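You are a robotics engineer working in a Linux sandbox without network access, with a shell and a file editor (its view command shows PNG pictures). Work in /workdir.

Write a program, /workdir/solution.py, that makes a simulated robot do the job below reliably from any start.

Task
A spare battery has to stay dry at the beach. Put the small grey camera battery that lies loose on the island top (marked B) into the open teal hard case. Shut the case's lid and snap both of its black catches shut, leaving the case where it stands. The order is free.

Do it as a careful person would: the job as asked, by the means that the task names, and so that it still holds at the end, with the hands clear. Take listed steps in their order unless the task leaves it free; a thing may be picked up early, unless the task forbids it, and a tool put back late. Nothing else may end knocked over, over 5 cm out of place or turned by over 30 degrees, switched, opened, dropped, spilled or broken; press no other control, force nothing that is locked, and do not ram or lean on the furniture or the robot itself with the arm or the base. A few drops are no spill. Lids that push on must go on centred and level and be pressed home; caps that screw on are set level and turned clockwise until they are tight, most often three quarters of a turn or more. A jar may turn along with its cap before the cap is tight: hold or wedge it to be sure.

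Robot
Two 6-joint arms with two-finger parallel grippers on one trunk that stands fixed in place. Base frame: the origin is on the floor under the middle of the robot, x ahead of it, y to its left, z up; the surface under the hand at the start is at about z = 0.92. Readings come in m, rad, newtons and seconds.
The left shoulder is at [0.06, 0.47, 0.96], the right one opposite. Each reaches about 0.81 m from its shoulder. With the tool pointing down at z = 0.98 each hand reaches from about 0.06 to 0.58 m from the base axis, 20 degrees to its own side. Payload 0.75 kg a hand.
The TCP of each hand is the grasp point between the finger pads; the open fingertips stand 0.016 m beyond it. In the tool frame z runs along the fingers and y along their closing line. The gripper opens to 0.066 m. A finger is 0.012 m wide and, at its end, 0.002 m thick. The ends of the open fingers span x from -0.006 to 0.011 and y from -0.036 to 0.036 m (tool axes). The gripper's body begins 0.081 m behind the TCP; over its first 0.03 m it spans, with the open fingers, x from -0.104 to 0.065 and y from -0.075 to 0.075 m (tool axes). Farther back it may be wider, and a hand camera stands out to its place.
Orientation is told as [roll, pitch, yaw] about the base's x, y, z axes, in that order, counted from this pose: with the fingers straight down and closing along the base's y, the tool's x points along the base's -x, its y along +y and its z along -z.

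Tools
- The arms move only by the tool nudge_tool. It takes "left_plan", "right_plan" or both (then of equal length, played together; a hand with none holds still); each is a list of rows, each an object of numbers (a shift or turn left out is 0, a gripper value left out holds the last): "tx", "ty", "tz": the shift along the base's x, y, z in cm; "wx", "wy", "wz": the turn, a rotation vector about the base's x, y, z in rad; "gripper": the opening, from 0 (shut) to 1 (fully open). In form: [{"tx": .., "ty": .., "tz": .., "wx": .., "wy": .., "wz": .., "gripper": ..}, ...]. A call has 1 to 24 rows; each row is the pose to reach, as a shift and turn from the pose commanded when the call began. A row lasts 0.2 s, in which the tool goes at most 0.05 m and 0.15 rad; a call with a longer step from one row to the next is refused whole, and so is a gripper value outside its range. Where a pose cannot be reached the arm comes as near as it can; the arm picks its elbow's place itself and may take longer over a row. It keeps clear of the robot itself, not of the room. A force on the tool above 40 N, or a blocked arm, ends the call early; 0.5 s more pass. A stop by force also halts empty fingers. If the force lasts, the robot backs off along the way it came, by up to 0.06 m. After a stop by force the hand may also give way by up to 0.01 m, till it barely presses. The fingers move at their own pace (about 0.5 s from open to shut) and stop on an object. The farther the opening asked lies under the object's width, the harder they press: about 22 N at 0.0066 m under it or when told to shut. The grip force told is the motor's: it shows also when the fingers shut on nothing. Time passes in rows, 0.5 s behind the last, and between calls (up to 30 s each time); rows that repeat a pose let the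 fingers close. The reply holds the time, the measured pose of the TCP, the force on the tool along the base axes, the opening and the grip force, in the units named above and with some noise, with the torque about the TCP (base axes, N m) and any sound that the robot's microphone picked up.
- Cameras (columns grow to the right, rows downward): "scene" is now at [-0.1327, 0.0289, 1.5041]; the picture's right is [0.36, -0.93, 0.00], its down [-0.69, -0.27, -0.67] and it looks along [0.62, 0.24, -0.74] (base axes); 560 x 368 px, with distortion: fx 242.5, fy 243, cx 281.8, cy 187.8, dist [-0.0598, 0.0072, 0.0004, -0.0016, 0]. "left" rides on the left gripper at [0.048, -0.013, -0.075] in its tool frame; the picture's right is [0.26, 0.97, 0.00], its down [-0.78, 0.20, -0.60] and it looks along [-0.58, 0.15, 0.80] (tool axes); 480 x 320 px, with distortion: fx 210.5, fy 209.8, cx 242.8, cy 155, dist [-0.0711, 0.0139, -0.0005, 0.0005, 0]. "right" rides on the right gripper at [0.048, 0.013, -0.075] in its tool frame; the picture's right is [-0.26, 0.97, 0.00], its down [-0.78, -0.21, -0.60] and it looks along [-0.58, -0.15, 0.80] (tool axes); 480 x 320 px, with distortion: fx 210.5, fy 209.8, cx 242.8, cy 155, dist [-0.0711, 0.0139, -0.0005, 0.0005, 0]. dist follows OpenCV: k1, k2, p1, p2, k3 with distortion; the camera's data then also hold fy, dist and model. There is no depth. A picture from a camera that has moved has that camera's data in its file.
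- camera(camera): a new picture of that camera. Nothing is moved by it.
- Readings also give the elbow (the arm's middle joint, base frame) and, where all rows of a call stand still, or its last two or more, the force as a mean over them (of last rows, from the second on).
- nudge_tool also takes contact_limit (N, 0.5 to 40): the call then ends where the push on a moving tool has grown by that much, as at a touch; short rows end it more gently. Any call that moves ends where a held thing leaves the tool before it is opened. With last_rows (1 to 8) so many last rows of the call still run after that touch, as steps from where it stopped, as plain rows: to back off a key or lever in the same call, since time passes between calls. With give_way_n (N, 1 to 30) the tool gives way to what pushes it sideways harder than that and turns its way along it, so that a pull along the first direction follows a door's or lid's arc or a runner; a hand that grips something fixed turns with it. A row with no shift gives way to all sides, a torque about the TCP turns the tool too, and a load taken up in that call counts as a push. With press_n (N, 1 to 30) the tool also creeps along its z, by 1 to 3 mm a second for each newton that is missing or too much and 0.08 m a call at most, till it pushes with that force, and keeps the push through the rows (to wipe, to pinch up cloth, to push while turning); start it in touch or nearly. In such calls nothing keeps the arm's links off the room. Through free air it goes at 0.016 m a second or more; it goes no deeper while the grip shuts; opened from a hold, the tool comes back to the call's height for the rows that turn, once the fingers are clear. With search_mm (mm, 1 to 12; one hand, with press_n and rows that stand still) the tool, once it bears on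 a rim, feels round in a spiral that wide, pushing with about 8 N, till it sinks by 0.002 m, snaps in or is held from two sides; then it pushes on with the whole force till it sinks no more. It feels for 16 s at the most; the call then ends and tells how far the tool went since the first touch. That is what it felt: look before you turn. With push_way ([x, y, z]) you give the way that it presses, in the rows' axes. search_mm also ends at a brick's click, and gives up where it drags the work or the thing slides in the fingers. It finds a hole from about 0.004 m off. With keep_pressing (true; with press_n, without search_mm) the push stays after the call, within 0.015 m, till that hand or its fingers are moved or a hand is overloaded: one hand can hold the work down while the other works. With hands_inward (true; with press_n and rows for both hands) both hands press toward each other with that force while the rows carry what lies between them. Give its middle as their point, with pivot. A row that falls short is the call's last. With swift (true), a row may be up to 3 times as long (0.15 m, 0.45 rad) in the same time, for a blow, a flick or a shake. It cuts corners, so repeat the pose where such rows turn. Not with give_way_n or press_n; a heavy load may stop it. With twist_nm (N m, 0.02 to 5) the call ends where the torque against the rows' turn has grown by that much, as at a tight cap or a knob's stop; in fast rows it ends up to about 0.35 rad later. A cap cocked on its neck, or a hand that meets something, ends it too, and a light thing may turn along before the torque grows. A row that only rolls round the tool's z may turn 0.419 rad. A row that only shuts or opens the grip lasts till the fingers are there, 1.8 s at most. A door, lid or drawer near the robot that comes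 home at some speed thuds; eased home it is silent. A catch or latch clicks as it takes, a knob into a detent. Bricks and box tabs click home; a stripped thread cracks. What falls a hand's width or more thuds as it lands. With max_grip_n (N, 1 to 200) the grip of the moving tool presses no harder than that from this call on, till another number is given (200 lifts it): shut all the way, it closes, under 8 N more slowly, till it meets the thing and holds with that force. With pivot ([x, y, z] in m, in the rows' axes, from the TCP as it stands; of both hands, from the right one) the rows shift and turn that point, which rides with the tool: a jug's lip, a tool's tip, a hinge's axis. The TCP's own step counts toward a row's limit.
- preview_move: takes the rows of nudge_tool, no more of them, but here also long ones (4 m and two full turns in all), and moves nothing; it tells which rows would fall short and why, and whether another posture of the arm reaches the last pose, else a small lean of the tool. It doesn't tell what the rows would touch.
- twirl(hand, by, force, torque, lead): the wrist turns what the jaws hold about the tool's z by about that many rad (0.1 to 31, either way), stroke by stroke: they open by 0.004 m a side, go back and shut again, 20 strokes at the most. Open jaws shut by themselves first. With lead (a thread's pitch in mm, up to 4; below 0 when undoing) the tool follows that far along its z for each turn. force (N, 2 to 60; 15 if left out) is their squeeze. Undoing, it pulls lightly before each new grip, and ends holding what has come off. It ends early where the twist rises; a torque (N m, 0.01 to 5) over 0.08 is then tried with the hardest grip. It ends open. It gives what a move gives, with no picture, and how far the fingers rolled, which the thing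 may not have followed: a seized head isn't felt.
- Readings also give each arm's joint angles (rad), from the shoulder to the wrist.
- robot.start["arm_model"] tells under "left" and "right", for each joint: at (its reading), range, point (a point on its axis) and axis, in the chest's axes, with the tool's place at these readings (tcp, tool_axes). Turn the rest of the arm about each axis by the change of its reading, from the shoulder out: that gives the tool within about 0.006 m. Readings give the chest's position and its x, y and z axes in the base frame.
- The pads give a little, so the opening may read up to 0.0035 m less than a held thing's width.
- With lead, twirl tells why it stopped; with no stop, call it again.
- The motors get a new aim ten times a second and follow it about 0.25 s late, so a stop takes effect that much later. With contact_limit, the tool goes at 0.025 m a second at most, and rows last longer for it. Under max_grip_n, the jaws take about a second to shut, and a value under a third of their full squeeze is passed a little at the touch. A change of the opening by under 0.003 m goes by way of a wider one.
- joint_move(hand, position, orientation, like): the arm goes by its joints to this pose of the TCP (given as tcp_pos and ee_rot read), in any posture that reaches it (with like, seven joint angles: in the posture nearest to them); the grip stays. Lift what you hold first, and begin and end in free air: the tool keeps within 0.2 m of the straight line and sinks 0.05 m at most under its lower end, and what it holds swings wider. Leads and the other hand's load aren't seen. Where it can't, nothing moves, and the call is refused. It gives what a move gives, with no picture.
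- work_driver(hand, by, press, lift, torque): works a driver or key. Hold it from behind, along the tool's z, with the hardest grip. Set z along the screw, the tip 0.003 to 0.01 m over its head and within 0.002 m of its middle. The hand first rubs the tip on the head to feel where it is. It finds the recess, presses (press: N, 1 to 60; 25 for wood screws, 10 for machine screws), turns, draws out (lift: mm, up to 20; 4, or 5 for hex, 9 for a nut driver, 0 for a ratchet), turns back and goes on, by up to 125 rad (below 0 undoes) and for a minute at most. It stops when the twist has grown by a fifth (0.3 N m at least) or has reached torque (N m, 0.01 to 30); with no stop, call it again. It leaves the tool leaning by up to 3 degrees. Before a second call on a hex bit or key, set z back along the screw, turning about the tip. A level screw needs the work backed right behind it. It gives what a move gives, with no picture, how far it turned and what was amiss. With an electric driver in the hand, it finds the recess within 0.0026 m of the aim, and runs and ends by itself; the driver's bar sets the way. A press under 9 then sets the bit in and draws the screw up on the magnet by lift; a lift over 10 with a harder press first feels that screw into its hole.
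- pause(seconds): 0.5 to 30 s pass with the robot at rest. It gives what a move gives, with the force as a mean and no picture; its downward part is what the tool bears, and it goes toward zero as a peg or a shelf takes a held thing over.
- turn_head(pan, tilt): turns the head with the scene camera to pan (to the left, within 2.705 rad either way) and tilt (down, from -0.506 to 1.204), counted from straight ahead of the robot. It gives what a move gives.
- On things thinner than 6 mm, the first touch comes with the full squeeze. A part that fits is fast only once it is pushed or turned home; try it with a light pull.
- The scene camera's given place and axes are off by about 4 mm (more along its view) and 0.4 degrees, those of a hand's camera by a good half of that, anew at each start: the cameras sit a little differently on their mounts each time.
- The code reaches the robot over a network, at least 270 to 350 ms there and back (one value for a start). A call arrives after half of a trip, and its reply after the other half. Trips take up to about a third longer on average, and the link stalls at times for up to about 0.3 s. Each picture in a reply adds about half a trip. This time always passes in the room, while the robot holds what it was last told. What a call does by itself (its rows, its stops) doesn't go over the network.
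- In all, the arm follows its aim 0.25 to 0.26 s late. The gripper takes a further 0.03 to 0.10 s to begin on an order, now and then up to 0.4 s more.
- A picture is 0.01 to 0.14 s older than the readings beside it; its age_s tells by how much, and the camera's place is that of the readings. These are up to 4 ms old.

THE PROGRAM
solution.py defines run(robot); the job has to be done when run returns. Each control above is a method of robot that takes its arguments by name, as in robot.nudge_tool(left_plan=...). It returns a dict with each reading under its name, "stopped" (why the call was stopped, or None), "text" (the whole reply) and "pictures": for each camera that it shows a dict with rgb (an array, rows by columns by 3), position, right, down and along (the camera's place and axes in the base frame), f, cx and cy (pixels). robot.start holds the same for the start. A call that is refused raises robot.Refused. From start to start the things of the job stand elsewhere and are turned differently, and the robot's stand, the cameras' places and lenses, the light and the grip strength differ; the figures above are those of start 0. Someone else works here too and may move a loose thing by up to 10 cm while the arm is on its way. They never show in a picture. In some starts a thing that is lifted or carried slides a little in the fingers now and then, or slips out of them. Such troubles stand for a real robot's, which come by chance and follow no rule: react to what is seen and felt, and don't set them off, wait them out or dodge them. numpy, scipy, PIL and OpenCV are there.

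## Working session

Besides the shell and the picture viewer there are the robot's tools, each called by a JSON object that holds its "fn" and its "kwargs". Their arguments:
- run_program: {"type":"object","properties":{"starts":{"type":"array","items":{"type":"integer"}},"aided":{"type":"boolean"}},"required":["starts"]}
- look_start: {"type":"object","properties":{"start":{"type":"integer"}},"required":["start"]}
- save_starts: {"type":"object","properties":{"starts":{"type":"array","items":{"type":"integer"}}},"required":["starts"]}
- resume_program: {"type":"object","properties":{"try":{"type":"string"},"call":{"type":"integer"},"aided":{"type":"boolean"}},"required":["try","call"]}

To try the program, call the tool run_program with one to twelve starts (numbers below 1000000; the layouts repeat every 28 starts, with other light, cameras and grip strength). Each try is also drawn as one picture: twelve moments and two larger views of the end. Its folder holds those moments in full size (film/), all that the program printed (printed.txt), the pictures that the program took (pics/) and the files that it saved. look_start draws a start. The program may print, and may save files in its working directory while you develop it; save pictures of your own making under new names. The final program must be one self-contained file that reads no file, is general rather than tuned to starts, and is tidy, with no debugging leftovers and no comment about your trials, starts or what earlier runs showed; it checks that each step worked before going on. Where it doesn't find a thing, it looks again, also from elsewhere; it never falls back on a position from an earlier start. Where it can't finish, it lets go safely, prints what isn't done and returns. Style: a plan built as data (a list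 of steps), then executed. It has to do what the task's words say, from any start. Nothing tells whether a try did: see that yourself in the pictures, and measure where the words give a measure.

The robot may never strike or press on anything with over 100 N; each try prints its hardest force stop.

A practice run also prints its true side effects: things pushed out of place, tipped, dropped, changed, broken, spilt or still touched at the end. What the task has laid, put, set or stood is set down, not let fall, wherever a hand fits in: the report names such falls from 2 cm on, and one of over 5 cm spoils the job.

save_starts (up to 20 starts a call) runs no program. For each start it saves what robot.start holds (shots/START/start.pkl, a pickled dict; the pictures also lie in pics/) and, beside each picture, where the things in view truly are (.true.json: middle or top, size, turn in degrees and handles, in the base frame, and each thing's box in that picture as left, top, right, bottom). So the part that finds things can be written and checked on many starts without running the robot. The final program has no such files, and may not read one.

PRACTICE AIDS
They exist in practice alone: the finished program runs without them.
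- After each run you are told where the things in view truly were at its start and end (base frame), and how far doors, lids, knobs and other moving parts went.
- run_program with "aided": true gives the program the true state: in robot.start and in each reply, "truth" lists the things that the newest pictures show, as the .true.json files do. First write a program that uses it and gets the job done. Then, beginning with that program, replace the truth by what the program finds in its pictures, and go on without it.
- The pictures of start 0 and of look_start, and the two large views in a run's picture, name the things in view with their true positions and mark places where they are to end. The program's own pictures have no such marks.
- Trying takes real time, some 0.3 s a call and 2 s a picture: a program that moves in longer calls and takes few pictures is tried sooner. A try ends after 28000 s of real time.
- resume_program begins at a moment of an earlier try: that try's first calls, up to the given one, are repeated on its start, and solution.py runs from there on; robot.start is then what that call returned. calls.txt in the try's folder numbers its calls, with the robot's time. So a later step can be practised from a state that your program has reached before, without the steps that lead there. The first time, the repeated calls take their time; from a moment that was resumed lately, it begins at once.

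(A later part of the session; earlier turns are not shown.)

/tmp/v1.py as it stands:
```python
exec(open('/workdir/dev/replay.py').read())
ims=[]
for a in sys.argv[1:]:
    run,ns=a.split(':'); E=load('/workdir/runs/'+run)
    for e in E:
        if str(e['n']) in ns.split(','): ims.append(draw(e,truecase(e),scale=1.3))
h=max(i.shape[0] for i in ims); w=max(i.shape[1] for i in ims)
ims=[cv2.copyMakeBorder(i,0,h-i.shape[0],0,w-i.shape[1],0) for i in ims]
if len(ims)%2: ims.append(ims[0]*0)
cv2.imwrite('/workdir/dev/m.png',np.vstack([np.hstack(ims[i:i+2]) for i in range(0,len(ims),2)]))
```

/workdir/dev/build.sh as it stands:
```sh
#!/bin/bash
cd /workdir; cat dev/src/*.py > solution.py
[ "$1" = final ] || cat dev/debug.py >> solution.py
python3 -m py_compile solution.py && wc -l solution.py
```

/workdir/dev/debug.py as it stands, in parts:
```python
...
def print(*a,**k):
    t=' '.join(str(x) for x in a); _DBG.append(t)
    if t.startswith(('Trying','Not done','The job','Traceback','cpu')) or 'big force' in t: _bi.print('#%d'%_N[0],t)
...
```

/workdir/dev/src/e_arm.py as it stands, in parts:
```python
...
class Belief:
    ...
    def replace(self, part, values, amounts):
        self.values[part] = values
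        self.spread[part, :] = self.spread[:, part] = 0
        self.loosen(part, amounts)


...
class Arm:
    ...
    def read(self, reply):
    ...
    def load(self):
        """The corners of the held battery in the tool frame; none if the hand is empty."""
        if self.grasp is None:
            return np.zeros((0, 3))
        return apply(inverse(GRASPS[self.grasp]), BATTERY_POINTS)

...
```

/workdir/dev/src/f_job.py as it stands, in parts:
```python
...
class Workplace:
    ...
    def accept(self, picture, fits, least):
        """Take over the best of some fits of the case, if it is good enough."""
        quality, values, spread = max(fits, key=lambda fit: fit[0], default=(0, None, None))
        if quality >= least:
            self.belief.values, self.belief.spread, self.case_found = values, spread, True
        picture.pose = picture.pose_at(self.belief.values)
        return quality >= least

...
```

```bash
cd /workdir; cat > dev/moves.py <<'E'
import pickle,sys,glob,numpy as np
for run in sys.argv[1:]:
    LOG,FITS=pickle.load(open(run+'/log.pkl','rb')); last={}; out=[]
    gr=[n for n,name,k,r,v in LOG if name=='nudge_tool' and max(r['left_grip_force'],r['right_grip_force'])>20]
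    for n,name,k,r,v in LOG:
        tr=r.get('truth') or []
        for t in tr:
            nm=t['name']
            if 'centre' not in t or 'catch' in nm or 'lid' in nm: continue
            c=np.array(t['centre'])
            if nm in last and np.linalg.norm(c-last[nm])>.004 and not (nm=='camera battery' and gr and n>gr[0]): out.append((n,nm,((c-last[nm])*1e3).round().tolist()))
            last[nm]=c
    print(run[-11:],out)
E
python3 dev/moves.py runs/01[567]_*
```

```text
/015_start0 [(1, 'tripod leg', [32.0, 15.0, 46.0]), (1, 'tripod leg', [33.0, 16.0, 46.0]), (2, 'tripod leg', [-65.0, -31.0, -92.0]), (2, 'tripod leg', [32.0, 15.0, 46.0]), (2, 'tripod leg', [33.0, 16.0, 46.0]), (3, 'tripod leg', [-65.0, -31.0, -92.0]), (3, 'tripod leg', [32.0, 15.0, 46.0]), (4, 'tripod leg', [-32.0, -15.0, -46.0]), (4, 'tripod leg', [32.0, 15.0, 46.0]), (5, 'tripod leg', [-32.0, -15.0, -46.0]), (5, 'tripod leg', [32.0, 15.0, 46.0]), (6, 'tripod leg', [-32.0, -15.0, -46.0]), (6, 'tripod leg', [32.0, 15.0, 46.0]), (7, 'tripod leg', [-32.0, -15.0, -46.0]), (7, 'tripod leg', [32.0, 15.0, 46.0]), (8, 'tripod leg', [-32.0, -15.0, -46.0]), (8, 'tripod leg', [32.0, 15.0, 46.0]), (9, 'tripod leg', [-32.0, -15.0, -46.0]), (9, 'tripod leg', [32.0, 15.0, 46.0]), (10, 'tripod leg', [-32.0, -15.0, -46.0]), (10, 'tripod leg', [32.0, 15.0, 46.0]), (11, 'tripod leg', [-32.0, -15.0, -46.0])]
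015_start10 [(10, 'tripod leg', [10.0, -21.0, 50.0]), (10, 'tripod leg', [3.0, -32.0, 44.0]), (10, 'tripod leg', [-60.0, -57.0, -50.0]), (10, 'tripod leg', [-33.0, -15.0, -46.0]), (10, 'tripod leg', [66.0, 31.0, 92.0]), (11, 'tripod leg', [14.0, 94.0, -90.0]), (11, 'tripod leg', [10.0, -21.0, 50.0]), (11, 'tripod leg', [3.0, -32.0, 44.0]), (11, 'tripod leg', [-60.0, -57.0, -50.0]), (11, 'tripod leg', [-33.0, -15.0, -46.0]), (11, 'tripod leg', [66.0, 31.0, 92.0]), (12, 'tripod leg', [14.0, 94.0, -90.0]), (12, 'tripod leg', [10.0, -21.0, 50.0]), (12, 'tripod leg', [-90.0, -104.0, -52.0]), (12, 'tripod leg', [33.0, 15.0, 46.0]), (12, 'tripod leg', [60.0, 57.0, 50.0]), (12, 'tripod leg', [-27.0, -41.0, -4.0]), (13, 'tripod leg', [14.0, 94.0, -90.0]), (13, 'tripod leg', [10.0, -21.0, 50.0]), (13, 'tripod leg', [-90.0, -104.0, -52.0]), (13, 'tripod leg', [33.0, 15.0, 46.0]), (13, 'tripod leg', [60.0, 57.0, 50.0]), (13, 'tripod leg', [-27.0, -41.0, -4.0]), (14, 'tripod leg', [14.0, 94.0, -90.0]), (14, 'tripod leg', [10.0, -21.0, 50.0]), (14, 'tripod leg', [-90.0, -104.0, -52.0]), (14, 'tripod leg', [33.0, 15.0, 46.0]), (14, 'tripod leg', [60.0, 57.0, 50.0]), (14, 'tripod leg', [-27.0, -41.0, -4.0]), (15, 'tripod leg', [14.0, 94.0, -90.0]), (15, 'tripod leg', [10.0, -21.0, 50.0]), (15, 'tripod leg', [-90.0, -104.0, -52.0]), (15, 'tripod leg', [33.0, 15.0, 46.0]), (15, 'tripod leg', [60.0, 57.0, 50.0]), (15, 'tripod leg', [-27.0, -41.0, -4.0]), (16, 'tripod leg', [14.0, 94.0, -90.0]), (16, 'tripod leg', [10.0, -21.0, 50.0]), (16, 'tripod leg', [-90.0, -104.0, -52.0]), (16, 'tripod leg', [33.0, 15.0, 46.0]), (16, 'tripod leg', [60.0, 57.0, 50.0]), (16, 'tripod leg', [-27.0, -41.0, -4.0]), (17, 'tripod leg', [14.0, 94.0, -90.0]), (17, 'tripod leg', [10.0, -21.0, 50.0]), (17, 'tripod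 leg', [-90.0, -104.0, -52.0]), (17, 'tripod leg', [33.0, 15.0, 46.0]), (17, 'tripod leg', [60.0, 57.0, 50.0]), (17, 'tripod leg', [-27.0, -41.0, -4.0]), (18, 'tripod leg', [14.0, 94.0, -90.0]), (18, 'tripod leg', [10.0, -21.0, 50.0]), (18, 'tripod leg', [-90.0, -104.0, -52.0]), (18, 'tripod leg', [33.0, 15.0, 46.0]), (18, 'tripod leg', [60.0, 57.0, 50.0]), (18, 'tripod leg', [-27.0, -41.0, -4.0]), (19, 'tripod leg', [14.0, 94.0, -90.0]), (19, 'tripod leg', [10.0, -21.0, 50.0]), (19, 'tripod leg', [-90.0, -104.0, -52.0]), (19, 'tripod leg', [33.0, 15.0, 46.0]), (19, 'tripod leg', [60.0, 57.0, 50.0]), (19, 'tripod leg', [-27.0, -41.0, -4.0]), (20, 'tripod leg', [14.0, 94.0, -90.0]), (20, 'tripod leg', [10.0, -21.0, 50.0]), (20, 'tripod leg', [-90.0, -104.0, -52.0]), (20, 'tripod leg', [93.0, 72.0, 96.0]), (20, 'tripod leg', [-60.0, -57.0, -50.0]), (20, 'tripod leg', [33.0, 16.0, 46.0]), (54, 'tripod leg', [14.0, 94.0, -90.0]), (54, 'tripod leg', [10.0, -21.0, 50.0]), (55, 'tripod leg', [-10.0, 21.0, -50.0]), (55, 'tripod leg', [10.0, -21.0, 50.0]), (56, 'tripod leg', [-10.0, 21.0, -50.0]), (56, 'tripod leg', [10.0, -21.0, 50.0]), (57, 'tripod leg', [-10.0, 21.0, -50.0]), (67, 'tripod leg', [10.0, -21.0, 50.0]), (68, 'tripod leg', [-10.0, 21.0, -50.0]), (68, 'tripod leg', [10.0, -21.0, 50.0]), (73, 'tripod leg', [-10.0, 21.0, -50.0])]
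015_start11 [(10, 'tripod leg', [32.0, 15.0, 46.0]), (10, 'tripod leg', [33.0, 16.0, 46.0]), (10, 'tripod leg', [25.0, 74.0, -40.0]), (10, 'tripod leg', [-11.0, 20.0, -50.0]), (10, 'tripod leg', [13.0, -53.0, 94.0]), (10, 'tripod leg', [52.0, -44.0, -55.0]), (11, 'tripod leg', [-144.0, -28.0, -41.0]), (11, 'tripod leg', [32.0, 15.0, 46.0]), (11, 'tripod leg', [33.0, 16.0, 46.0]), (11, 'tripod leg', [25.0, 74.0, -40.0]), (11, 'tripod leg', [-11.0, 20.0, -50.0]), (11, 'tripod leg', [13.0, -53.0, 94.0]), (11, 'tripod leg', [20.0, -36.0, -7.0]), (11, 'tripod leg', [32.0, -8.0, -48.0]), (12, 'tripod leg', [-144.0, -28.0, -41.0]), (12, 'tripod leg', [32.0, 15.0, 46.0]), (12, 'tripod leg', [47.0, 110.0, -44.0]), (12, 'tripod leg', [-14.0, -94.0, 90.0]), (12, 'tripod leg', [25.0, 74.0, -40.0]), (12, 'tripod leg', [2.0, -33.0, 44.0]), (12, 'tripod leg', [20.0, -36.0, -7.0]), (12, 'tripod leg', [32.0, -8.0, -48.0]), (13, 'tripod leg', [-144.0, -28.0, -41.0]), (13, 'tripod leg', [32.0, 15.0, 46.0]), (13, 'tripod leg', [47.0, 110.0, -44.0]), (13, 'tripod leg', [11.0, -20.0, 50.0]), (13, 'tripod leg', [-25.0, -74.0, 40.0]), (13, 'tripod leg', [27.0, 41.0, 4.0]), (13, 'tripod leg', [20.0, -36.0, -7.0]), (13, 'tripod leg', [32.0, -8.0, -48.0]), (14, 'tripod leg', [-144.0, -28.0, -41.0]), (14, 'tripod leg', [32.0, 15.0, 46.0]), (14, 'tripod leg', [47.0, 110.0, -44.0]), (14, 'tripod leg', [11.0, -20.0, 50.0]), (14, 'tripod leg', [-25.0, -74.0, 40.0]), (14, 'tripod leg', [27.0, 41.0, 4.0]), (14, 'tripod leg', [20.0, -36.0, -7.0]), (14, 'tripod leg', [32.0, -8.0, -48.0]), (15, 'tripod leg', [-144.0, -28.0, -41.0]), (15, 'tripod leg', [32.0, 15.0, 46.0]), (15, 'tripod leg', [47.0, 110.0, -44.0]), (15, 'tripod leg', [11.0, -20.0, 50.0]), (15, 'tripod leg', [-25.0, -74.0, 40.0]), (15, 'tripod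 leg', [27.0, 41.0, 4.0]), (15, 'tripod leg', [20.0, -36.0, -7.0]), (15, 'tripod leg', [32.0, -8.0, -48.0]), (16, 'tripod leg', [-144.0, -28.0, -41.0]), (16, 'tripod leg', [32.0, 15.0, 46.0]), (16, 'tripod leg', [47.0, 110.0, -44.0]), (16, 'tripod leg', [11.0, -20.0, 50.0]), (16, 'tripod leg', [-25.0, -74.0, 40.0]), (16, 'tripod leg', [27.0, 41.0, 4.0]), (16, 'tripod leg', [20.0, -36.0, -7.0]), (16, 'tripod leg', [32.0, -8.0, -48.0]), (17, 'tripod leg', [-144.0, -28.0, -41.0]), (17, 'tripod leg', [32.0, 15.0, 46.0]), (17, 'tripod leg', [47.0, 110.0, -44.0]), (17, 'tripod leg', [11.0, -20.0, 50.0]), (17, 'tripod leg', [-25.0, -74.0, 40.0]), (17, 'tripod leg', [27.0, 41.0, 4.0]), (17, 'tripod leg', [20.0, -36.0, -7.0]), (17, 'tripod leg', [32.0, -8.0, -48.0]), (18, 'tripod leg', [-144.0, -28.0, -41.0]), (18, 'tripod leg', [32.0, 15.0, 46.0]), (18, 'tripod leg', [47.0, 110.0, -44.0]), (18, 'tripod leg', [11.0, -20.0, 50.0]), (18, 'tripod leg', [-25.0, -74.0, 40.0]), (18, 'tripod leg', [27.0, 41.0, 4.0]), (18, 'tripod leg', [20.0, -36.0, -7.0]), (18, 'tripod leg', [32.0, -8.0, -48.0]), (19, 'tripod leg', [-144.0, -28.0, -41.0]), (19, 'tripod leg', [32.0, 15.0, 46.0]), (19, 'tripod leg', [47.0, 110.0, -44.0]), (19, 'tripod leg', [11.0, -20.0, 50.0]), (19, 'tripod leg', [-25.0, -74.0, 40.0]), (19, 'tripod leg', [27.0, 41.0, 4.0]), (19, 'tripod leg', [20.0, -36.0, -7.0]), (19, 'tripod leg', [32.0, -8.0, -48.0]), (20, 'tripod leg', [-144.0, -28.0, -41.0]), (20, 'tripod leg', [32.0, 15.0, 46.0]), (20, 'tripod leg', [47.0, 110.0, -44.0]), (20, 'tripod leg', [11.0, -20.0, 50.0]), (20, 'tripod leg', [-25.0, -74.0, 40.0]), (20, 'tripod leg', [27.0, 41.0, 4.0]), (20, 'tripod leg', [20.0, -36.0, -7.0]), (20, 'tripod leg', [32.0, -8.0, -48.0]), (21, 'tripod leg', [-144.0, -28.0, -41.0]),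 (21, 'tripod leg', [32.0, 15.0, 46.0]), (21, 'tripod leg', [47.0, 110.0, -44.0]), (21, 'tripod leg', [11.0, -20.0, 50.0]), (21, 'tripod leg', [-25.0, -74.0, 40.0]), (22, 'tripod leg', [-65.0, -31.0, -92.0]), (22, 'tripod leg', [32.0, 15.0, 46.0]), (22, 'tripod leg', [47.0, 110.0, -44.0]), (22, 'tripod leg', [11.0, -20.0, 50.0]), (22, 'tripod leg', [-25.0, -74.0, 40.0]), (23, 'tripod leg', [-65.0, -31.0, -92.0]), (23, 'tripod leg', [32.0, 15.0, 46.0]), (23, 'tripod leg', [47.0, 110.0, -44.0]), (23, 'tripod leg', [11.0, -20.0, 50.0]), (24, 'tripod leg', [-90.0, -105.0, -52.0]), (24, 'tripod leg', [32.0, 15.0, 46.0]), (24, 'tripod leg', [47.0, 110.0, -44.0]), (24, 'tripod leg', [11.0, -20.0, 50.0]), (25, 'tripod leg', [-90.0, -105.0, -52.0]), (25, 'tripod leg', [32.0, 15.0, 46.0]), (25, 'tripod leg', [47.0, 110.0, -44.0]), (25, 'tripod leg', [11.0, -20.0, 50.0]), (26, 'tripod leg', [-90.0, -105.0, -52.0]), (26, 'tripod leg', [32.0, 15.0, 46.0]), (26, 'tripod leg', [47.0, 110.0, -44.0]), (26, 'tripod leg', [11.0, -20.0, 50.0]), (27, 'tripod leg', [-90.0, -105.0, -52.0]), (27, 'tripod leg', [32.0, 15.0, 46.0]), (27, 'tripod leg', [47.0, 110.0, -44.0]), (27, 'tripod leg', [11.0, -20.0, 50.0]), (27, 'tripod leg', [-25.0, -74.0, 40.0]), (28, 'tripod leg', [-65.0, -31.0, -92.0]), (28, 'tripod leg', [32.0, 15.0, 46.0]), (28, 'tripod leg', [47.0, 110.0, -44.0]), (28, 'tripod leg', [11.0, -20.0, 50.0]), (28, 'tripod leg', [-25.0, -74.0, 40.0]), (33, 'tripod leg', [-65.0, -31.0, -92.0]), (35, 'tripod leg', [32.0, 15.0, 46.0]), (36, 'tripod leg', [-32.0, -15.0, -46.0]), (36, 'tripod leg', [32.0, 15.0, 46.0]), (36, 'tripod leg', [47.0, 110.0, -44.0]), (37, 'tripod leg', [-79.0, -125.0, -2.0]), (37, 'tripod leg', [32.0, 15.0, 46.0]), (37, 'tripod leg', [47.0, 110.0, -44.0]), (38, 'tripod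 leg', [-79.0, -125.0, -2.0]), (38, 'tripod leg', [32.0, 15.0, 46.0]), (38, 'tripod leg', [47.0, 110.0, -44.0]), (39, 'tripod leg', [-79.0, -125.0, -2.0]), (39, 'tripod leg', [32.0, 15.0, 46.0]), (39, 'tripod leg', [47.0, 110.0, -44.0]), (40, 'tripod leg', [-79.0, -125.0, -2.0]), (40, 'tripod leg', [32.0, 15.0, 46.0]), (40, 'tripod leg', [47.0, 110.0, -44.0]), (41, 'tripod leg', [-79.0, -125.0, -2.0]), (41, 'tripod leg', [32.0, 15.0, 46.0]), (41, 'tripod leg', [47.0, 110.0, -44.0]), (41, 'tripod leg', [11.0, -20.0, 50.0]), (42, 'tripod leg', [-90.0, -105.0, -52.0]), (42, 'tripod leg', [32.0, 15.0, 46.0]), (42, 'tripod leg', [47.0, 110.0, -44.0]), (42, 'tripod leg', [11.0, -20.0, 50.0]), (43, 'tripod leg', [-90.0, -105.0, -52.0]), (43, 'tripod leg', [32.0, 15.0, 46.0]), (43, 'tripod leg', [47.0, 110.0, -44.0]), (43, 'tripod leg', [11.0, -20.0, 50.0]), (46, 'tripod leg', [-11.0, 20.0, -50.0]), (46, 'tripod leg', [11.0, -20.0, 50.0]), (46, 'tripod leg', [2.0, -33.0, 44.0]), (46, 'tripod leg', [-60.0, -57.0, -50.0]), (46, 'tripod leg', [-32.0, -15.0, -46.0]), (46, 'tripod leg', [65.0, 31.0, 92.0]), (47, 'tripod leg', [14.0, 94.0, -90.0]), (47, 'tripod leg', [11.0, -20.0, 50.0]), (47, 'tripod leg', [2.0, -33.0, 44.0]), (47, 'tripod leg', [-60.0, -57.0, -50.0]), (47, 'tripod leg', [-32.0, -15.0, -46.0]), (47, 'tripod leg', [65.0, 31.0, 92.0]), (48, 'tripod leg', [14.0, 94.0, -90.0]), (48, 'tripod leg', [11.0, -20.0, 50.0]), (48, 'tripod leg', [-90.0, -105.0, -52.0]), (48, 'tripod leg', [92.0, 72.0, 96.0]), (48, 'tripod leg', [-60.0, -57.0, -50.0]), (48, 'tripod leg', [33.0, 16.0, 46.0]), (49, 'tripod leg', [14.0, 94.0, -90.0]), (49, 'tripod leg', [11.0, -20.0, 50.0]), (49, 'tripod leg', [2.0, -33.0, 44.0]), (49, 'tripod leg', [-92.0, -72.0, -96.0]), (49, 'tripod leg', [32.0, 15.0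, 46.0]), (49, 'tripod leg', [33.0, 16.0, 46.0]), (50, 'tripod leg', [14.0, 94.0, -90.0]), (50, 'tripod leg', [11.0, -20.0, 50.0]), (50, 'tripod leg', [2.0, -33.0, 44.0]), (50, 'tripod leg', [-92.0, -72.0, -96.0]), (50, 'tripod leg', [32.0, 15.0, 46.0]), (50, 'tripod leg', [33.0, 16.0, 46.0]), (51, 'tripod leg', [14.0, 94.0, -90.0]), (51, 'tripod leg', [11.0, -20.0, 50.0]), (51, 'tripod leg', [-90.0, -105.0, -52.0]), (51, 'tripod leg', [92.0, 72.0, 96.0]), (51, 'tripod leg', [-60.0, -57.0, -50.0]), (51, 'tripod leg', [33.0, 16.0, 46.0]), (52, 'tripod leg', [14.0, 94.0, -90.0]), (52, 'tripod leg', [11.0, -20.0, 50.0]), (52, 'tripod leg', [-90.0, -105.0, -52.0]), (52, 'tripod leg', [32.0, 15.0, 46.0]), (52, 'tripod leg', [60.0, 57.0, 50.0]), (53, 'tripod leg', [-13.0, 53.0, -94.0]), (53, 'tripod leg', [11.0, -20.0, 50.0]), (53, 'tripod leg', [-90.0, -105.0, -52.0]), (53, 'tripod leg', [32.0, 15.0, 46.0]), (53, 'tripod leg', [60.0, 57.0, 50.0]), (54, 'tripod leg', [-13.0, 53.0, -94.0]), (54, 'tripod leg', [11.0, -20.0, 50.0]), (54, 'tripod leg', [-90.0, -105.0, -52.0]), (54, 'tripod leg', [32.0, 15.0, 46.0]), (54, 'tripod leg', [60.0, 57.0, 50.0]), (55, 'tripod leg', [-13.0, 53.0, -94.0]), (55, 'tripod leg', [11.0, -20.0, 50.0]), (55, 'tripod leg', [-90.0, -105.0, -52.0]), (55, 'tripod leg', [32.0, 15.0, 46.0]), (55, 'tripod leg', [60.0, 57.0, 50.0]), (56, 'tripod leg', [-13.0, 53.0, -94.0]), (56, 'tripod leg', [11.0, -20.0, 50.0]), (56, 'tripod leg', [-90.0, -105.0, -52.0]), (56, 'tripod leg', [32.0, 15.0, 46.0]), (56, 'tripod leg', [60.0, 57.0, 50.0]), (57, 'tripod leg', [-13.0, 53.0, -94.0]), (57, 'tripod leg', [11.0, -20.0, 50.0]), (57, 'tripod leg', [-90.0, -105.0, -52.0]), (57, 'tripod leg', [32.0, 15.0, 46.0]), (57, 'tripod leg', [60.0, 57.0, 50.0]), (57, 'tripod leg',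 [-27.0, -41.0, -4.0]), (58, 'tripod leg', [14.0, 94.0, -90.0]), (58, 'tripod leg', [11.0, -20.0, 50.0]), (58, 'tripod leg', [2.0, -33.0, 44.0]), (58, 'tripod leg', [-92.0, -72.0, -96.0]), (58, 'tripod leg', [32.0, 15.0, 46.0]), (58, 'tripod leg', [33.0, 16.0, 46.0]), (59, 'tripod leg', [14.0, 94.0, -90.0]), (59, 'tripod leg', [11.0, -20.0, 50.0]), (59, 'tripod leg', [2.0, -33.0, 44.0]), (59, 'tripod leg', [-92.0, -72.0, -96.0]), (59, 'tripod leg', [32.0, 15.0, 46.0]), (59, 'tripod leg', [33.0, 16.0, 46.0]), (60, 'tripod leg', [14.0, 94.0, -90.0]), (60, 'tripod leg', [11.0, -20.0, 50.0]), (60, 'tripod leg', [2.0, -33.0, 44.0]), (60, 'tripod leg', [-92.0, -72.0, -96.0]), (60, 'tripod leg', [32.0, 15.0, 46.0]), (60, 'tripod leg', [33.0, 16.0, 46.0]), (112, 'tripod leg', [14.0, 94.0, -90.0]), (125, 'tripod leg', [11.0, -20.0, 50.0]), (126, 'tripod leg', [-11.0, 20.0, -50.0]), (126, 'tripod leg', [11.0, -20.0, 50.0]), (127, 'tripod leg', [-11.0, 20.0, -50.0]), (129, 'tripod leg', [11.0, -20.0, 50.0]), (130, 'tripod leg', [-11.0, 20.0, -50.0]), (130, 'tripod leg', [11.0, -20.0, 50.0]), (131, 'tripod leg', [-11.0, 20.0, -50.0]), (131, 'tripod leg', [11.0, -20.0, 50.0]), (132, 'tripod leg', [-11.0, 20.0, -50.0]), (132, 'tripod leg', [11.0, -20.0, 50.0]), (133, 'tripod leg', [-11.0, 20.0, -50.0]), (133, 'tripod leg', [11.0, -20.0, 50.0]), (134, 'tripod leg', [-11.0, 20.0, -50.0]), (134, 'tripod leg', [11.0, -20.0, 50.0]), (135, 'tripod leg', [-11.0, 20.0, -50.0]), (135, 'tripod leg', [11.0, -20.0, 50.0]), (136, 'tripod leg', [-11.0, 20.0, -50.0]), (136, 'tripod leg', [11.0, -20.0, 50.0]), (137, 'tripod leg', [-11.0, 20.0, -50.0]), (137, 'tripod leg', [11.0, -20.0, 50.0]), (138, 'tripod leg', [-11.0, 20.0, -50.0]), (138, 'tripod leg', [11.0, -20.0, 50.0]), (139, 'tripod leg', [-11.0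, 20.0, -50.0]), (139, 'tripod leg', [11.0, -20.0, 50.0]), (140, 'tripod leg', [-11.0, 20.0, -50.0]), (140, 'tripod leg', [11.0, -20.0, 50.0]), (141, 'tripod leg', [-11.0, 20.0, -50.0]), (141, 'tripod leg', [11.0, -20.0, 50.0]), (142, 'tripod leg', [-11.0, 20.0, -50.0]), (142, 'tripod leg', [11.0, -20.0, 50.0]), (143, 'tripod leg', [-11.0, 20.0, -50.0]), (143, 'tripod leg', [11.0, -20.0, 50.0]), (144, 'tripod leg', [-11.0, 20.0, -50.0]), (144, 'tripod leg', [11.0, -20.0, 50.0]), (145, 'tripod leg', [-11.0, 20.0, -50.0]), (145, 'tripod leg', [11.0, -20.0, 50.0]), (146, 'tripod leg', [-11.0, 20.0, -50.0]), (146, 'tripod leg', [11.0, -20.0, 50.0]), (147, 'tripod leg', [-11.0, 20.0, -50.0]), (147, 'tripod leg', [11.0, -20.0, 50.0]), (148, 'tripod leg', [-11.0, 20.0, -50.0]), (148, 'tripod leg', [11.0, -20.0, 50.0])]
< truncated lines 4-23 >
...(92, 'tripod leg', [33.0, 16.0, 46.0]), (92, 'tripod leg', [27.0, 41.0, 4.0]), (92, 'tripod leg', [20.0, -36.0, -7.0]), (93, 'tripod leg', [-33.0, 89.0, -87.0]), (93, 'tripod leg', [-79.0, -125.0, -2.0]), (93, 'tripod leg', [90.0, 105.0, 52.0]), (93, 'tripod leg', [-58.0, -90.0, -6.0]), (93, 'tripod leg', [33.0, 16.0, 46.0]), (93, 'tripod leg', [27.0, 41.0, 4.0]), (93, 'tripod leg', [20.0, -36.0, -7.0]), (94, 'tripod leg', [-33.0, 89.0, -87.0]), (94, 'tripod leg', [-79.0, -125.0, -2.0]), (94, 'tripod leg', [90.0, 105.0, 52.0]), (94, 'tripod leg', [-58.0, -90.0, -6.0]), (94, 'tripod leg', [33.0, 16.0, 46.0]), (94, 'tripod leg', [27.0, 41.0, 4.0]), (94, 'tripod leg', [20.0, -36.0, -7.0]), (95, 'tripod leg', [-33.0, 89.0, -87.0]), (95, 'tripod leg', [-79.0, -125.0, -2.0]), (95, 'tripod leg', [90.0, 105.0, 52.0]), (95, 'tripod leg', [-58.0, -90.0, -6.0]), (95, 'tripod leg', [33.0, 16.0, 46.0]), (95, 'tripod leg', [27.0, 41.0, 4.0]), (95, 'tripod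 leg', [20.0, -36.0, -7.0]), (96, 'tripod leg', [-33.0, 89.0, -87.0]), (96, 'tripod leg', [-79.0, -125.0, -2.0]), (96, 'tripod leg', [90.0, 105.0, 52.0]), (96, 'tripod leg', [-58.0, -90.0, -6.0]), (96, 'tripod leg', [60.0, 57.0, 50.0]), (96, 'tripod leg', [-27.0, -41.0, -4.0]), (96, 'tripod leg', [47.0, 5.0, -3.0]), (97, 'tripod leg', [-33.0, 89.0, -87.0]), (97, 'tripod leg', [-79.0, -125.0, -2.0]), (97, 'tripod leg', [90.0, 105.0, 52.0]), (97, 'tripod leg', [-58.0, -90.0, -6.0]), (97, 'tripod leg', [60.0, 57.0, 50.0]), (97, 'tripod leg', [-27.0, -41.0, -4.0]), (97, 'tripod leg', [47.0, 5.0, -3.0]), (98, 'tripod leg', [-33.0, 89.0, -87.0]), (98, 'tripod leg', [-79.0, -125.0, -2.0]), (98, 'tripod leg', [90.0, 105.0, 52.0]), (98, 'tripod leg', [-58.0, -90.0, -6.0]), (98, 'tripod leg', [60.0, 57.0, 50.0]), (98, 'tripod leg', [-27.0, -41.0, -4.0]), (98, 'tripod leg', [47.0, 5.0, -3.0]), (99, 'tripod leg', [-33.0, 89.0, -87.0]), (99, 'tripod leg', [-79.0, -125.0, -2.0]), (99, 'tripod leg', [90.0, 105.0, 52.0]), (99, 'tripod leg', [-58.0, -90.0, -6.0]), (99, 'tripod leg', [60.0, 57.0, 50.0]), (99, 'tripod leg', [-27.0, -41.0, -4.0]), (99, 'tripod leg', [47.0, 5.0, -3.0]), (100, 'tripod leg', [-33.0, 89.0, -87.0]), (100, 'tripod leg', [-79.0, -125.0, -2.0]), (100, 'tripod leg', [90.0, 105.0, 52.0]), (100, 'tripod leg', [-58.0, -90.0, -6.0]), (100, 'tripod leg', [60.0, 57.0, 50.0]), (100, 'tripod leg', [-27.0, -41.0, -4.0]), (100, 'tripod leg', [47.0, 5.0, -3.0]), (101, 'tripod leg', [-33.0, 89.0, -87.0]), (101, 'tripod leg', [-79.0, -125.0, -2.0]), (101, 'tripod leg', [90.0, 105.0, 52.0]), (101, 'tripod leg', [-58.0, -90.0, -6.0]), (101, 'tripod leg', [60.0, 57.0, 50.0]), (101, 'tripod leg', [-27.0, -41.0, -4.0]), (101, 'tripod leg', [47.0, 5.0, -3.0]), (102, 'tripod leg', [-33.0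, 89.0, -87.0]), (102, 'tripod leg', [-79.0, -125.0, -2.0]), (102, 'tripod leg', [90.0, 105.0, 52.0]), (102, 'tripod leg', [-58.0, -90.0, -6.0]), (102, 'tripod leg', [60.0, 57.0, 50.0]), (102, 'tripod leg', [-27.0, -41.0, -4.0]), (102, 'tripod leg', [47.0, 5.0, -3.0]), (103, 'hard case', [2.0, 5.0, 0.0]), (103, 'tripod leg', [-33.0, 89.0, -87.0]), (103, 'tripod leg', [-79.0, -125.0, -2.0]), (103, 'tripod leg', [90.0, 105.0, 52.0]), (103, 'tripod leg', [-58.0, -90.0, -6.0]), (103, 'tripod leg', [60.0, 57.0, 50.0]), (103, 'tripod leg', [-27.0, -41.0, -4.0]), (103, 'tripod leg', [47.0, 5.0, -3.0]), (104, 'tripod leg', [-33.0, 89.0, -87.0]), (104, 'tripod leg', [-79.0, -125.0, -2.0]), (104, 'tripod leg', [90.0, 105.0, 52.0]), (104, 'tripod leg', [-58.0, -90.0, -6.0]), (104, 'tripod leg', [60.0, 57.0, 50.0]), (104, 'tripod leg', [-27.0, -41.0, -4.0]), (104, 'tripod leg', [47.0, 5.0, -3.0]), (105, 'tripod leg', [-33.0, 89.0, -87.0]), (105, 'tripod leg', [-79.0, -125.0, -2.0]), (105, 'tripod leg', [32.0, 15.0, 46.0]), (105, 'tripod leg', [58.0, 90.0, 6.0]), (105, 'tripod leg', [-25.0, -74.0, 40.0]), (105, 'tripod leg', [27.0, 41.0, 4.0]), (105, 'tripod leg', [20.0, -36.0, -7.0]), (106, 'tripod leg', [-33.0, 89.0, -87.0]), (106, 'tripod leg', [-79.0, -125.0, -2.0]), (106, 'tripod leg', [32.0, 15.0, 46.0]), (106, 'tripod leg', [58.0, 90.0, 6.0]), (106, 'tripod leg', [-25.0, -74.0, 40.0]), (106, 'tripod leg', [27.0, 41.0, 4.0]), (106, 'tripod leg', [20.0, -36.0, -7.0]), (107, 'tripod leg', [-33.0, 89.0, -87.0]), (107, 'tripod leg', [11.0, -20.0, 50.0]), (107, 'tripod leg', [-58.0, -90.0, -6.0]), (107, 'tripod leg', [-32.0, -15.0, -46.0]), (107, 'tripod leg', [92.0, 72.0, 96.0]), (107, 'tripod leg', [-27.0, -41.0, -4.0]), (107, 'tripod leg', [47.0, 5.0, -3.0]), (108, 'tripod leg',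 [-33.0, 89.0, -87.0]), (108, 'tripod leg', [11.0, -20.0, 50.0]), (108, 'tripod leg', [-58.0, -90.0, -6.0]), (108, 'tripod leg', [-32.0, -15.0, -46.0]), (108, 'tripod leg', [92.0, 72.0, 96.0]), (108, 'tripod leg', [-27.0, -41.0, -4.0]), (108, 'tripod leg', [47.0, 5.0, -3.0]), (109, 'tripod leg', [-33.0, 89.0, -87.0]), (109, 'tripod leg', [11.0, -20.0, 50.0]), (109, 'tripod leg', [-58.0, -90.0, -6.0]), (109, 'tripod leg', [-32.0, -15.0, -46.0]), (109, 'tripod leg', [92.0, 72.0, 96.0]), (109, 'tripod leg', [-27.0, -41.0, -4.0]), (109, 'tripod leg', [47.0, 5.0, -3.0]), (110, 'tripod leg', [-33.0, 89.0, -87.0]), (110, 'tripod leg', [11.0, -20.0, 50.0]), (110, 'tripod leg', [-90.0, -105.0, -52.0]), (110, 'tripod leg', [32.0, 15.0, 46.0]), (110, 'tripod leg', [60.0, 57.0, 50.0]), (110, 'tripod leg', [-27.0, -41.0, -4.0]), (110, 'tripod leg', [47.0, 5.0, -3.0]), (111, 'tripod leg', [-33.0, 89.0, -87.0]), (111, 'tripod leg', [11.0, -20.0, 50.0]), (111, 'tripod leg', [-90.0, -105.0, -52.0]), (111, 'tripod leg', [32.0, 15.0, 46.0]), (111, 'tripod leg', [60.0, 57.0, 50.0]), (111, 'tripod leg', [-27.0, -41.0, -4.0]), (111, 'tripod leg', [47.0, 5.0, -3.0]), (112, 'tripod leg', [-33.0, 89.0, -87.0]), (112, 'tripod leg', [11.0, -20.0, 50.0]), (112, 'tripod leg', [-90.0, -105.0, -52.0]), (112, 'tripod leg', [32.0, 15.0, 46.0]), (112, 'tripod leg', [60.0, 57.0, 50.0]), (112, 'tripod leg', [-27.0, -41.0, -4.0]), (112, 'tripod leg', [47.0, 5.0, -3.0]), (113, 'tripod leg', [-33.0, 89.0, -87.0]), (113, 'tripod leg', [11.0, -20.0, 50.0]), (113, 'tripod leg', [-90.0, -105.0, -52.0]), (113, 'tripod leg', [32.0, 15.0, 46.0]), (113, 'tripod leg', [60.0, 57.0, 50.0]), (113, 'tripod leg', [-27.0, -41.0, -4.0]), (113, 'tripod leg', [47.0, 5.0, -3.0]), (114, 'tripod leg', [-33.0, 89.0, -87.0]), (114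, 'tripod leg', [11.0, -20.0, 50.0]), (114, 'tripod leg', [-90.0, -105.0, -52.0]), (114, 'tripod leg', [32.0, 15.0, 46.0]), (114, 'tripod leg', [60.0, 57.0, 50.0]), (114, 'tripod leg', [-27.0, -41.0, -4.0]), (114, 'tripod leg', [47.0, 5.0, -3.0]), (115, 'tripod leg', [-33.0, 89.0, -87.0]), (115, 'tripod leg', [11.0, -20.0, 50.0]), (115, 'tripod leg', [-90.0, -105.0, -52.0]), (115, 'tripod leg', [32.0, 15.0, 46.0]), (115, 'tripod leg', [60.0, 57.0, 50.0]), (115, 'tripod leg', [-27.0, -41.0, -4.0]), (115, 'tripod leg', [47.0, 5.0, -3.0]), (116, 'tripod leg', [-33.0, 89.0, -87.0]), (116, 'tripod leg', [11.0, -20.0, 50.0]), (116, 'tripod leg', [-90.0, -105.0, -52.0]), (116, 'tripod leg', [32.0, 15.0, 46.0]), (116, 'tripod leg', [60.0, 57.0, 50.0]), (116, 'tripod leg', [-27.0, -41.0, -4.0]), (116, 'tripod leg', [47.0, 5.0, -3.0]), (117, 'tripod leg', [-33.0, 89.0, -87.0]), (117, 'tripod leg', [11.0, -20.0, 50.0]), (117, 'tripod leg', [-58.0, -90.0, -6.0]), (117, 'tripod leg', [-32.0, -15.0, -46.0]), (117, 'tripod leg', [92.0, 72.0, 96.0]), (117, 'tripod leg', [-27.0, -41.0, -4.0]), (117, 'tripod leg', [47.0, 5.0, -3.0]), (118, 'tripod leg', [-33.0, 89.0, -87.0]), (118, 'tripod leg', [11.0, -20.0, 50.0]), (118, 'tripod leg', [-58.0, -90.0, -6.0]), (118, 'tripod leg', [-32.0, -15.0, -46.0]), (118, 'tripod leg', [92.0, 72.0, 96.0]), (118, 'tripod leg', [-27.0, -41.0, -4.0]), (118, 'tripod leg', [47.0, 5.0, -3.0]), (119, 'tripod leg', [-33.0, 89.0, -87.0]), (119, 'tripod leg', [11.0, -20.0, 50.0]), (119, 'tripod leg', [-58.0, -90.0, -6.0]), (119, 'tripod leg', [60.0, 57.0, 50.0]), (119, 'tripod leg', [-92.0, -72.0, -96.0]), (119, 'tripod leg', [65.0, 31.0, 92.0]), (119, 'tripod leg', [47.0, 5.0, -3.0]), (120, 'tripod leg', [-33.0, 89.0, -87.0]), (120, 'tripod leg', [11.0, -20.0,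 50.0]), (120, 'tripod leg', [2.0, -33.0, 44.0]), (120, 'tripod leg', [-60.0, -57.0, -50.0]), (120, 'tripod leg', [-32.0, -15.0, -46.0]), (120, 'tripod leg', [65.0, 31.0, 92.0]), (120, 'tripod leg', [47.0, 5.0, -3.0]), (121, 'tripod leg', [-33.0, 89.0, -87.0]), (121, 'tripod leg', [11.0, -20.0, 50.0]), (121, 'tripod leg', [-58.0, -90.0, -6.0]), (121, 'tripod leg', [-32.0, -15.0, -46.0]), (121, 'tripod leg', [92.0, 72.0, 96.0]), (121, 'tripod leg', [-27.0, -41.0, -4.0]), (121, 'tripod leg', [47.0, 5.0, -3.0]), (122, 'tripod leg', [-33.0, 89.0, -87.0]), (122, 'tripod leg', [11.0, -20.0, 50.0]), (122, 'tripod leg', [-58.0, -90.0, -6.0]), (122, 'tripod leg', [-32.0, -15.0, -46.0]), (122, 'tripod leg', [92.0, 72.0, 96.0]), (122, 'tripod leg', [-27.0, -41.0, -4.0]), (122, 'tripod leg', [47.0, 5.0, -3.0]), (123, 'tripod leg', [-22.0, 69.0, -37.0]), (123, 'tripod leg', [-11.0, 20.0, -50.0]), (123, 'tripod leg', [13.0, -53.0, 94.0]), (123, 'tripod leg', [-60.0, -57.0, -50.0]), (123, 'tripod leg', [33.0, 16.0, 46.0]), (123, 'tripod leg', [-65.0, -31.0, -92.0]), (123, 'tripod leg', [112.0, 36.0, 89.0]), (124, 'tripod leg', [-22.0, 69.0, -37.0]), (124, 'tripod leg', [-11.0, 20.0, -50.0]), (124, 'tripod leg', [13.0, -53.0, 94.0]), (124, 'tripod leg', [-60.0, -57.0, -50.0]), (124, 'tripod leg', [33.0, 16.0, 46.0]), (124, 'tripod leg', [-65.0, -31.0, -92.0]), (124, 'tripod leg', [112.0, 36.0, 89.0]), (125, 'tripod leg', [-33.0, 89.0, -87.0]), (125, 'tripod leg', [11.0, -20.0, 50.0]), (125, 'tripod leg', [2.0, -33.0, 44.0]), (125, 'tripod leg', [-60.0, -57.0, -50.0]), (125, 'tripod leg', [33.0, 16.0, 46.0]), (125, 'tripod leg', [-65.0, -31.0, -92.0]), (125, 'tripod leg', [112.0, 36.0, 89.0]), (126, 'tripod leg', [-33.0, 89.0, -87.0]), (126, 'tripod leg', [11.0, -20.0, 50.0]), (126, 'tripod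 leg', [-58.0, -90.0, -6.0]), (126, 'tripod leg', [60.0, 57.0, 50.0]), (126, 'tripod leg', [-92.0, -72.0, -96.0]), (126, 'tripod leg', [65.0, 31.0, 92.0]), (126, 'tripod leg', [47.0, 5.0, -3.0]), (127, 'tripod leg', [-33.0, 89.0, -87.0]), (127, 'tripod leg', [11.0, -20.0, 50.0]), (127, 'tripod leg', [-58.0, -90.0, -6.0]), (127, 'tripod leg', [-32.0, -15.0, -46.0]), (127, 'tripod leg', [92.0, 72.0, 96.0]), (127, 'tripod leg', [-27.0, -41.0, -4.0]), (127, 'tripod leg', [47.0, 5.0, -3.0]), (128, 'tripod leg', [-33.0, 89.0, -87.0]), (128, 'tripod leg', [11.0, -20.0, 50.0]), (128, 'tripod leg', [-58.0, -90.0, -6.0]), (128, 'tripod leg', [-32.0, -15.0, -46.0]), (128, 'tripod leg', [92.0, 72.0, 96.0]), (128, 'tripod leg', [-27.0, -41.0, -4.0]), (128, 'tripod leg', [47.0, 5.0, -3.0]), (129, 'tripod leg', [-33.0, 89.0, -87.0]), (129, 'tripod leg', [11.0, -20.0, 50.0]), (129, 'tripod leg', [-58.0, -90.0, -6.0]), (129, 'tripod leg', [-32.0, -15.0, -46.0]), (129, 'tripod leg', [92.0, 72.0, 96.0]), (129, 'tripod leg', [-27.0, -41.0, -4.0]), (129, 'tripod leg', [47.0, 5.0, -3.0]), (130, 'tripod leg', [-33.0, 89.0, -87.0]), (130, 'tripod leg', [11.0, -20.0, 50.0]), (130, 'tripod leg', [-90.0, -105.0, -52.0]), (130, 'tripod leg', [32.0, 15.0, 46.0]), (130, 'tripod leg', [60.0, 57.0, 50.0]), (130, 'tripod leg', [-27.0, -41.0, -4.0]), (130, 'tripod leg', [47.0, 5.0, -3.0]), (131, 'tripod leg', [-33.0, 89.0, -87.0]), (131, 'tripod leg', [11.0, -20.0, 50.0]), (131, 'tripod leg', [-90.0, -105.0, -52.0]), (131, 'tripod leg', [32.0, 15.0, 46.0]), (131, 'tripod leg', [60.0, 57.0, 50.0]), (131, 'tripod leg', [-27.0, -41.0, -4.0]), (131, 'tripod leg', [47.0, 5.0, -3.0]), (132, 'tripod leg', [-33.0, 89.0, -87.0]), (132, 'tripod leg', [11.0, -20.0, 50.0]), (132, 'tripod leg', [-90.0, -105.0, -52.0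]), (132, 'tripod leg', [32.0, 15.0, 46.0]), (132, 'tripod leg', [60.0, 57.0, 50.0]), (132, 'tripod leg', [-27.0, -41.0, -4.0]), (132, 'tripod leg', [47.0, 5.0, -3.0]), (133, 'tripod leg', [-33.0, 89.0, -87.0]), (133, 'tripod leg', [11.0, -20.0, 50.0]), (133, 'tripod leg', [-90.0, -105.0, -52.0]), (133, 'tripod leg', [32.0, 15.0, 46.0]), (133, 'tripod leg', [60.0, 57.0, 50.0]), (133, 'tripod leg', [-27.0, -41.0, -4.0]), (133, 'tripod leg', [47.0, 5.0, -3.0]), (134, 'tripod leg', [-33.0, 89.0, -87.0]), (134, 'tripod leg', [11.0, -20.0, 50.0]), (134, 'tripod leg', [-90.0, -105.0, -52.0]), (134, 'tripod leg', [32.0, 15.0, 46.0]), (134, 'tripod leg', [60.0, 57.0, 50.0]), (134, 'tripod leg', [-27.0, -41.0, -4.0]), (134, 'tripod leg', [47.0, 5.0, -3.0]), (135, 'tripod leg', [-33.0, 89.0, -87.0]), (135, 'tripod leg', [11.0, -20.0, 50.0]), (135, 'tripod leg', [-90.0, -105.0, -52.0]), (135, 'tripod leg', [32.0, 15.0, 46.0]), (135, 'tripod leg', [60.0, 57.0, 50.0]), (135, 'tripod leg', [-27.0, -41.0, -4.0]), (135, 'tripod leg', [47.0, 5.0, -3.0]), (136, 'tripod leg', [-33.0, 89.0, -87.0]), (136, 'tripod leg', [11.0, -20.0, 50.0]), (136, 'tripod leg', [-58.0, -90.0, -6.0]), (136, 'tripod leg', [-32.0, -15.0, -46.0]), (136, 'tripod leg', [92.0, 72.0, 96.0]), (136, 'tripod leg', [-27.0, -41.0, -4.0]), (136, 'tripod leg', [47.0, 5.0, -3.0]), (137, 'tripod leg', [-33.0, 89.0, -87.0]), (137, 'tripod leg', [11.0, -20.0, 50.0]), (137, 'tripod leg', [-58.0, -90.0, -6.0]), (137, 'tripod leg', [-32.0, -15.0, -46.0]), (137, 'tripod leg', [92.0, 72.0, 96.0]), (137, 'tripod leg', [-27.0, -41.0, -4.0]), (137, 'tripod leg', [47.0, 5.0, -3.0]), (138, 'tripod leg', [-33.0, 89.0, -87.0]), (138, 'tripod leg', [11.0, -20.0, 50.0]), (138, 'tripod leg', [-58.0, -90.0, -6.0]), (138, 'tripod leg', [60.0,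 57.0, 50.0]), (138, 'tripod leg', [-92.0, -72.0, -96.0]), (138, 'tripod leg', [65.0, 31.0, 92.0]), (138, 'tripod leg', [47.0, 5.0, -3.0]), (139, 'tripod leg', [-33.0, 89.0, -87.0]), (139, 'tripod leg', [11.0, -20.0, 50.0]), (139, 'tripod leg', [2.0, -33.0, 44.0]), (139, 'tripod leg', [-60.0, -57.0, -50.0]), (139, 'tripod leg', [33.0, 16.0, 46.0]), (139, 'tripod leg', [-65.0, -31.0, -92.0]), (139, 'tripod leg', [112.0, 36.0, 89.0]), (140, 'tripod leg', [-22.0, 69.0, -37.0]), (140, 'tripod leg', [-11.0, 20.0, -50.0]), (140, 'tripod leg', [13.0, -53.0, 94.0]), (140, 'tripod leg', [-60.0, -57.0, -50.0]), (140, 'tripod leg', [33.0, 16.0, 46.0]), (140, 'tripod leg', [-65.0, -31.0, -92.0]), (140, 'tripod leg', [112.0, 36.0, 89.0])]
```

```bash
cd /workdir
sed -i "s/if 'centre' not in t or 'catch' in nm or 'lid' in nm: continue/if nm not in ('camera battery','hard case','wallet'): continue/; s/>.004 and/>.012 and/; s/    print(run\[-11:\],out)/    if out: print(run[-11:],out[:5])/" dev/moves.py; python3 dev/moves.py runs/01[4567]_* | cut -c1-200 | head -20; echo ---; grep -h "nudge_tool \[" runs/01[67]_*/dbg.txt | sed 's/.*nudge_tool//' | sort | uniq -c | cut -c1-200 | head; grep -B6 -A1 "Trying" runs/017_start24/dbg.txt | cut -c1-170
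```

```text
017_start24 [(19, 'camera battery', [0.0, 0.0, 22.0]), (20, 'camera battery', [-123.0, 133.0, 14.0])]
017_start25 [(20, 'camera battery', [0.0, 1.0, 19.0])]
---
     30  ['heard: click']
     14  ['heard: thud']
== #103 raise_catch
  path right cost 1.7 heading 120 lean 55 open 0.066
   #105 go_to right err [-5.9 -3.1  4.1]
 #106 fit q [0.73, 0.73] hand shift [-3.  -1.8 -1.7] case 0.422 0.121 -72.5 ang [-0.3  0.  81.5] err [5.5 7.7] 0.5 true -0.0 0.0 80.0 dq[ 15.   5.  -2. -16. -44. -19.]
   #108 glide {'step': 0.03} err [ 0.4  0.1 -1.3]
 #109 fit q [0.45, 0.44] hand shift [0. 0. 0.] case 0.422 0.121 -72.5 ang [-0.3  0.  81.5] err [5.5 7.7] 0.5 true -0.0 0.0 80.0 dq[ 15.   5.  -2. -16. -44. -19.]
Trying to raise the other catch: the case is not where it was.
== #109 recover
```

```bash
cd /workdir; python3 /tmp/v1.py 017_start24:106,109; grep -h "fit q" runs/01[567]_*/dbg.txt | python3 -c "
import sys,re,numpy as np
h=[];s=[]
for l in sys.stdin:
    q=max(eval(re.search(r'q (\[.*?\])',l).group(1))); (h if 'dq' in l else s).append(q)
print('hand',len(h),np.sort(h)[:25]); print('scene',len(s),np.sort(s)[:10])"; grep -h label runs/01[567]_*/dbg.txt | awk '{print $2}' | sort | head -24 | tr '\n' ' '
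```

```text
hand 352 [0.45 0.64 0.65 0.67 0.67 0.68 0.69 0.69 0.69 0.7  0.7  0.71 0.71 0.71
 0.71 0.71 0.71 0.72 0.72 0.72 0.73 0.73 0.73 0.73 0.74]
scene 84 [0.82 0.84 0.85 0.87 0.88 0.89 0.89 0.89 0.89 0.89]
0.43 0.62 0.64 0.68 0.72 0.72 0.73 0.75 0.76 0.76 0.78 0.78 0.79 0.79 0.79 0.80 0.80 0.80 0.80 0.80 0.80 0.81 0.81 0.81 
```

View /workdir/dev/m.png

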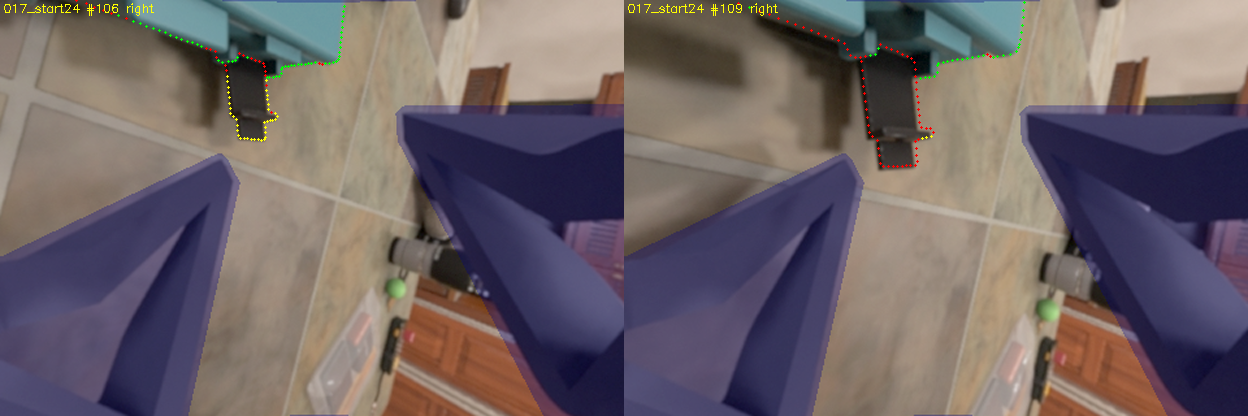

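```bash
cd /workdir; cat > dev/sub.py <<'E'
def sub(path,a,b,count=1):
    path={'A':'a_geometry','B':'b_models','C':'c_vision','D':'d_planning','E':'e_arm','F':'f_job'}.get(path,path)
    if '/' not in path: path='/workdir/dev/src/%s.py'%path
    s=open(path).read(); assert a in s,(path,a); open(path,'w').write(s.replace(a,b,count))
E
python3 - <<'E'
import sys; sys.path.insert(0,'dev'); from sub import sub
sub('C','''    return outline.agreement()[outline.is_teal].mean(), values, covariance
''','''    if outline.is_teal.sum() < 20:
        return 0.0, prior, spread
    agreement = outline.agreement()
    return max(agreement.mean(), agreement[outline.is_teal].mean()), values, covariance
''')
sub('F','return self.accept(picture, fits, 0.6)','return self.accept(picture, fits, 0.55)')
E
dev/build.sh final
```

```text
1455 solution.py
```

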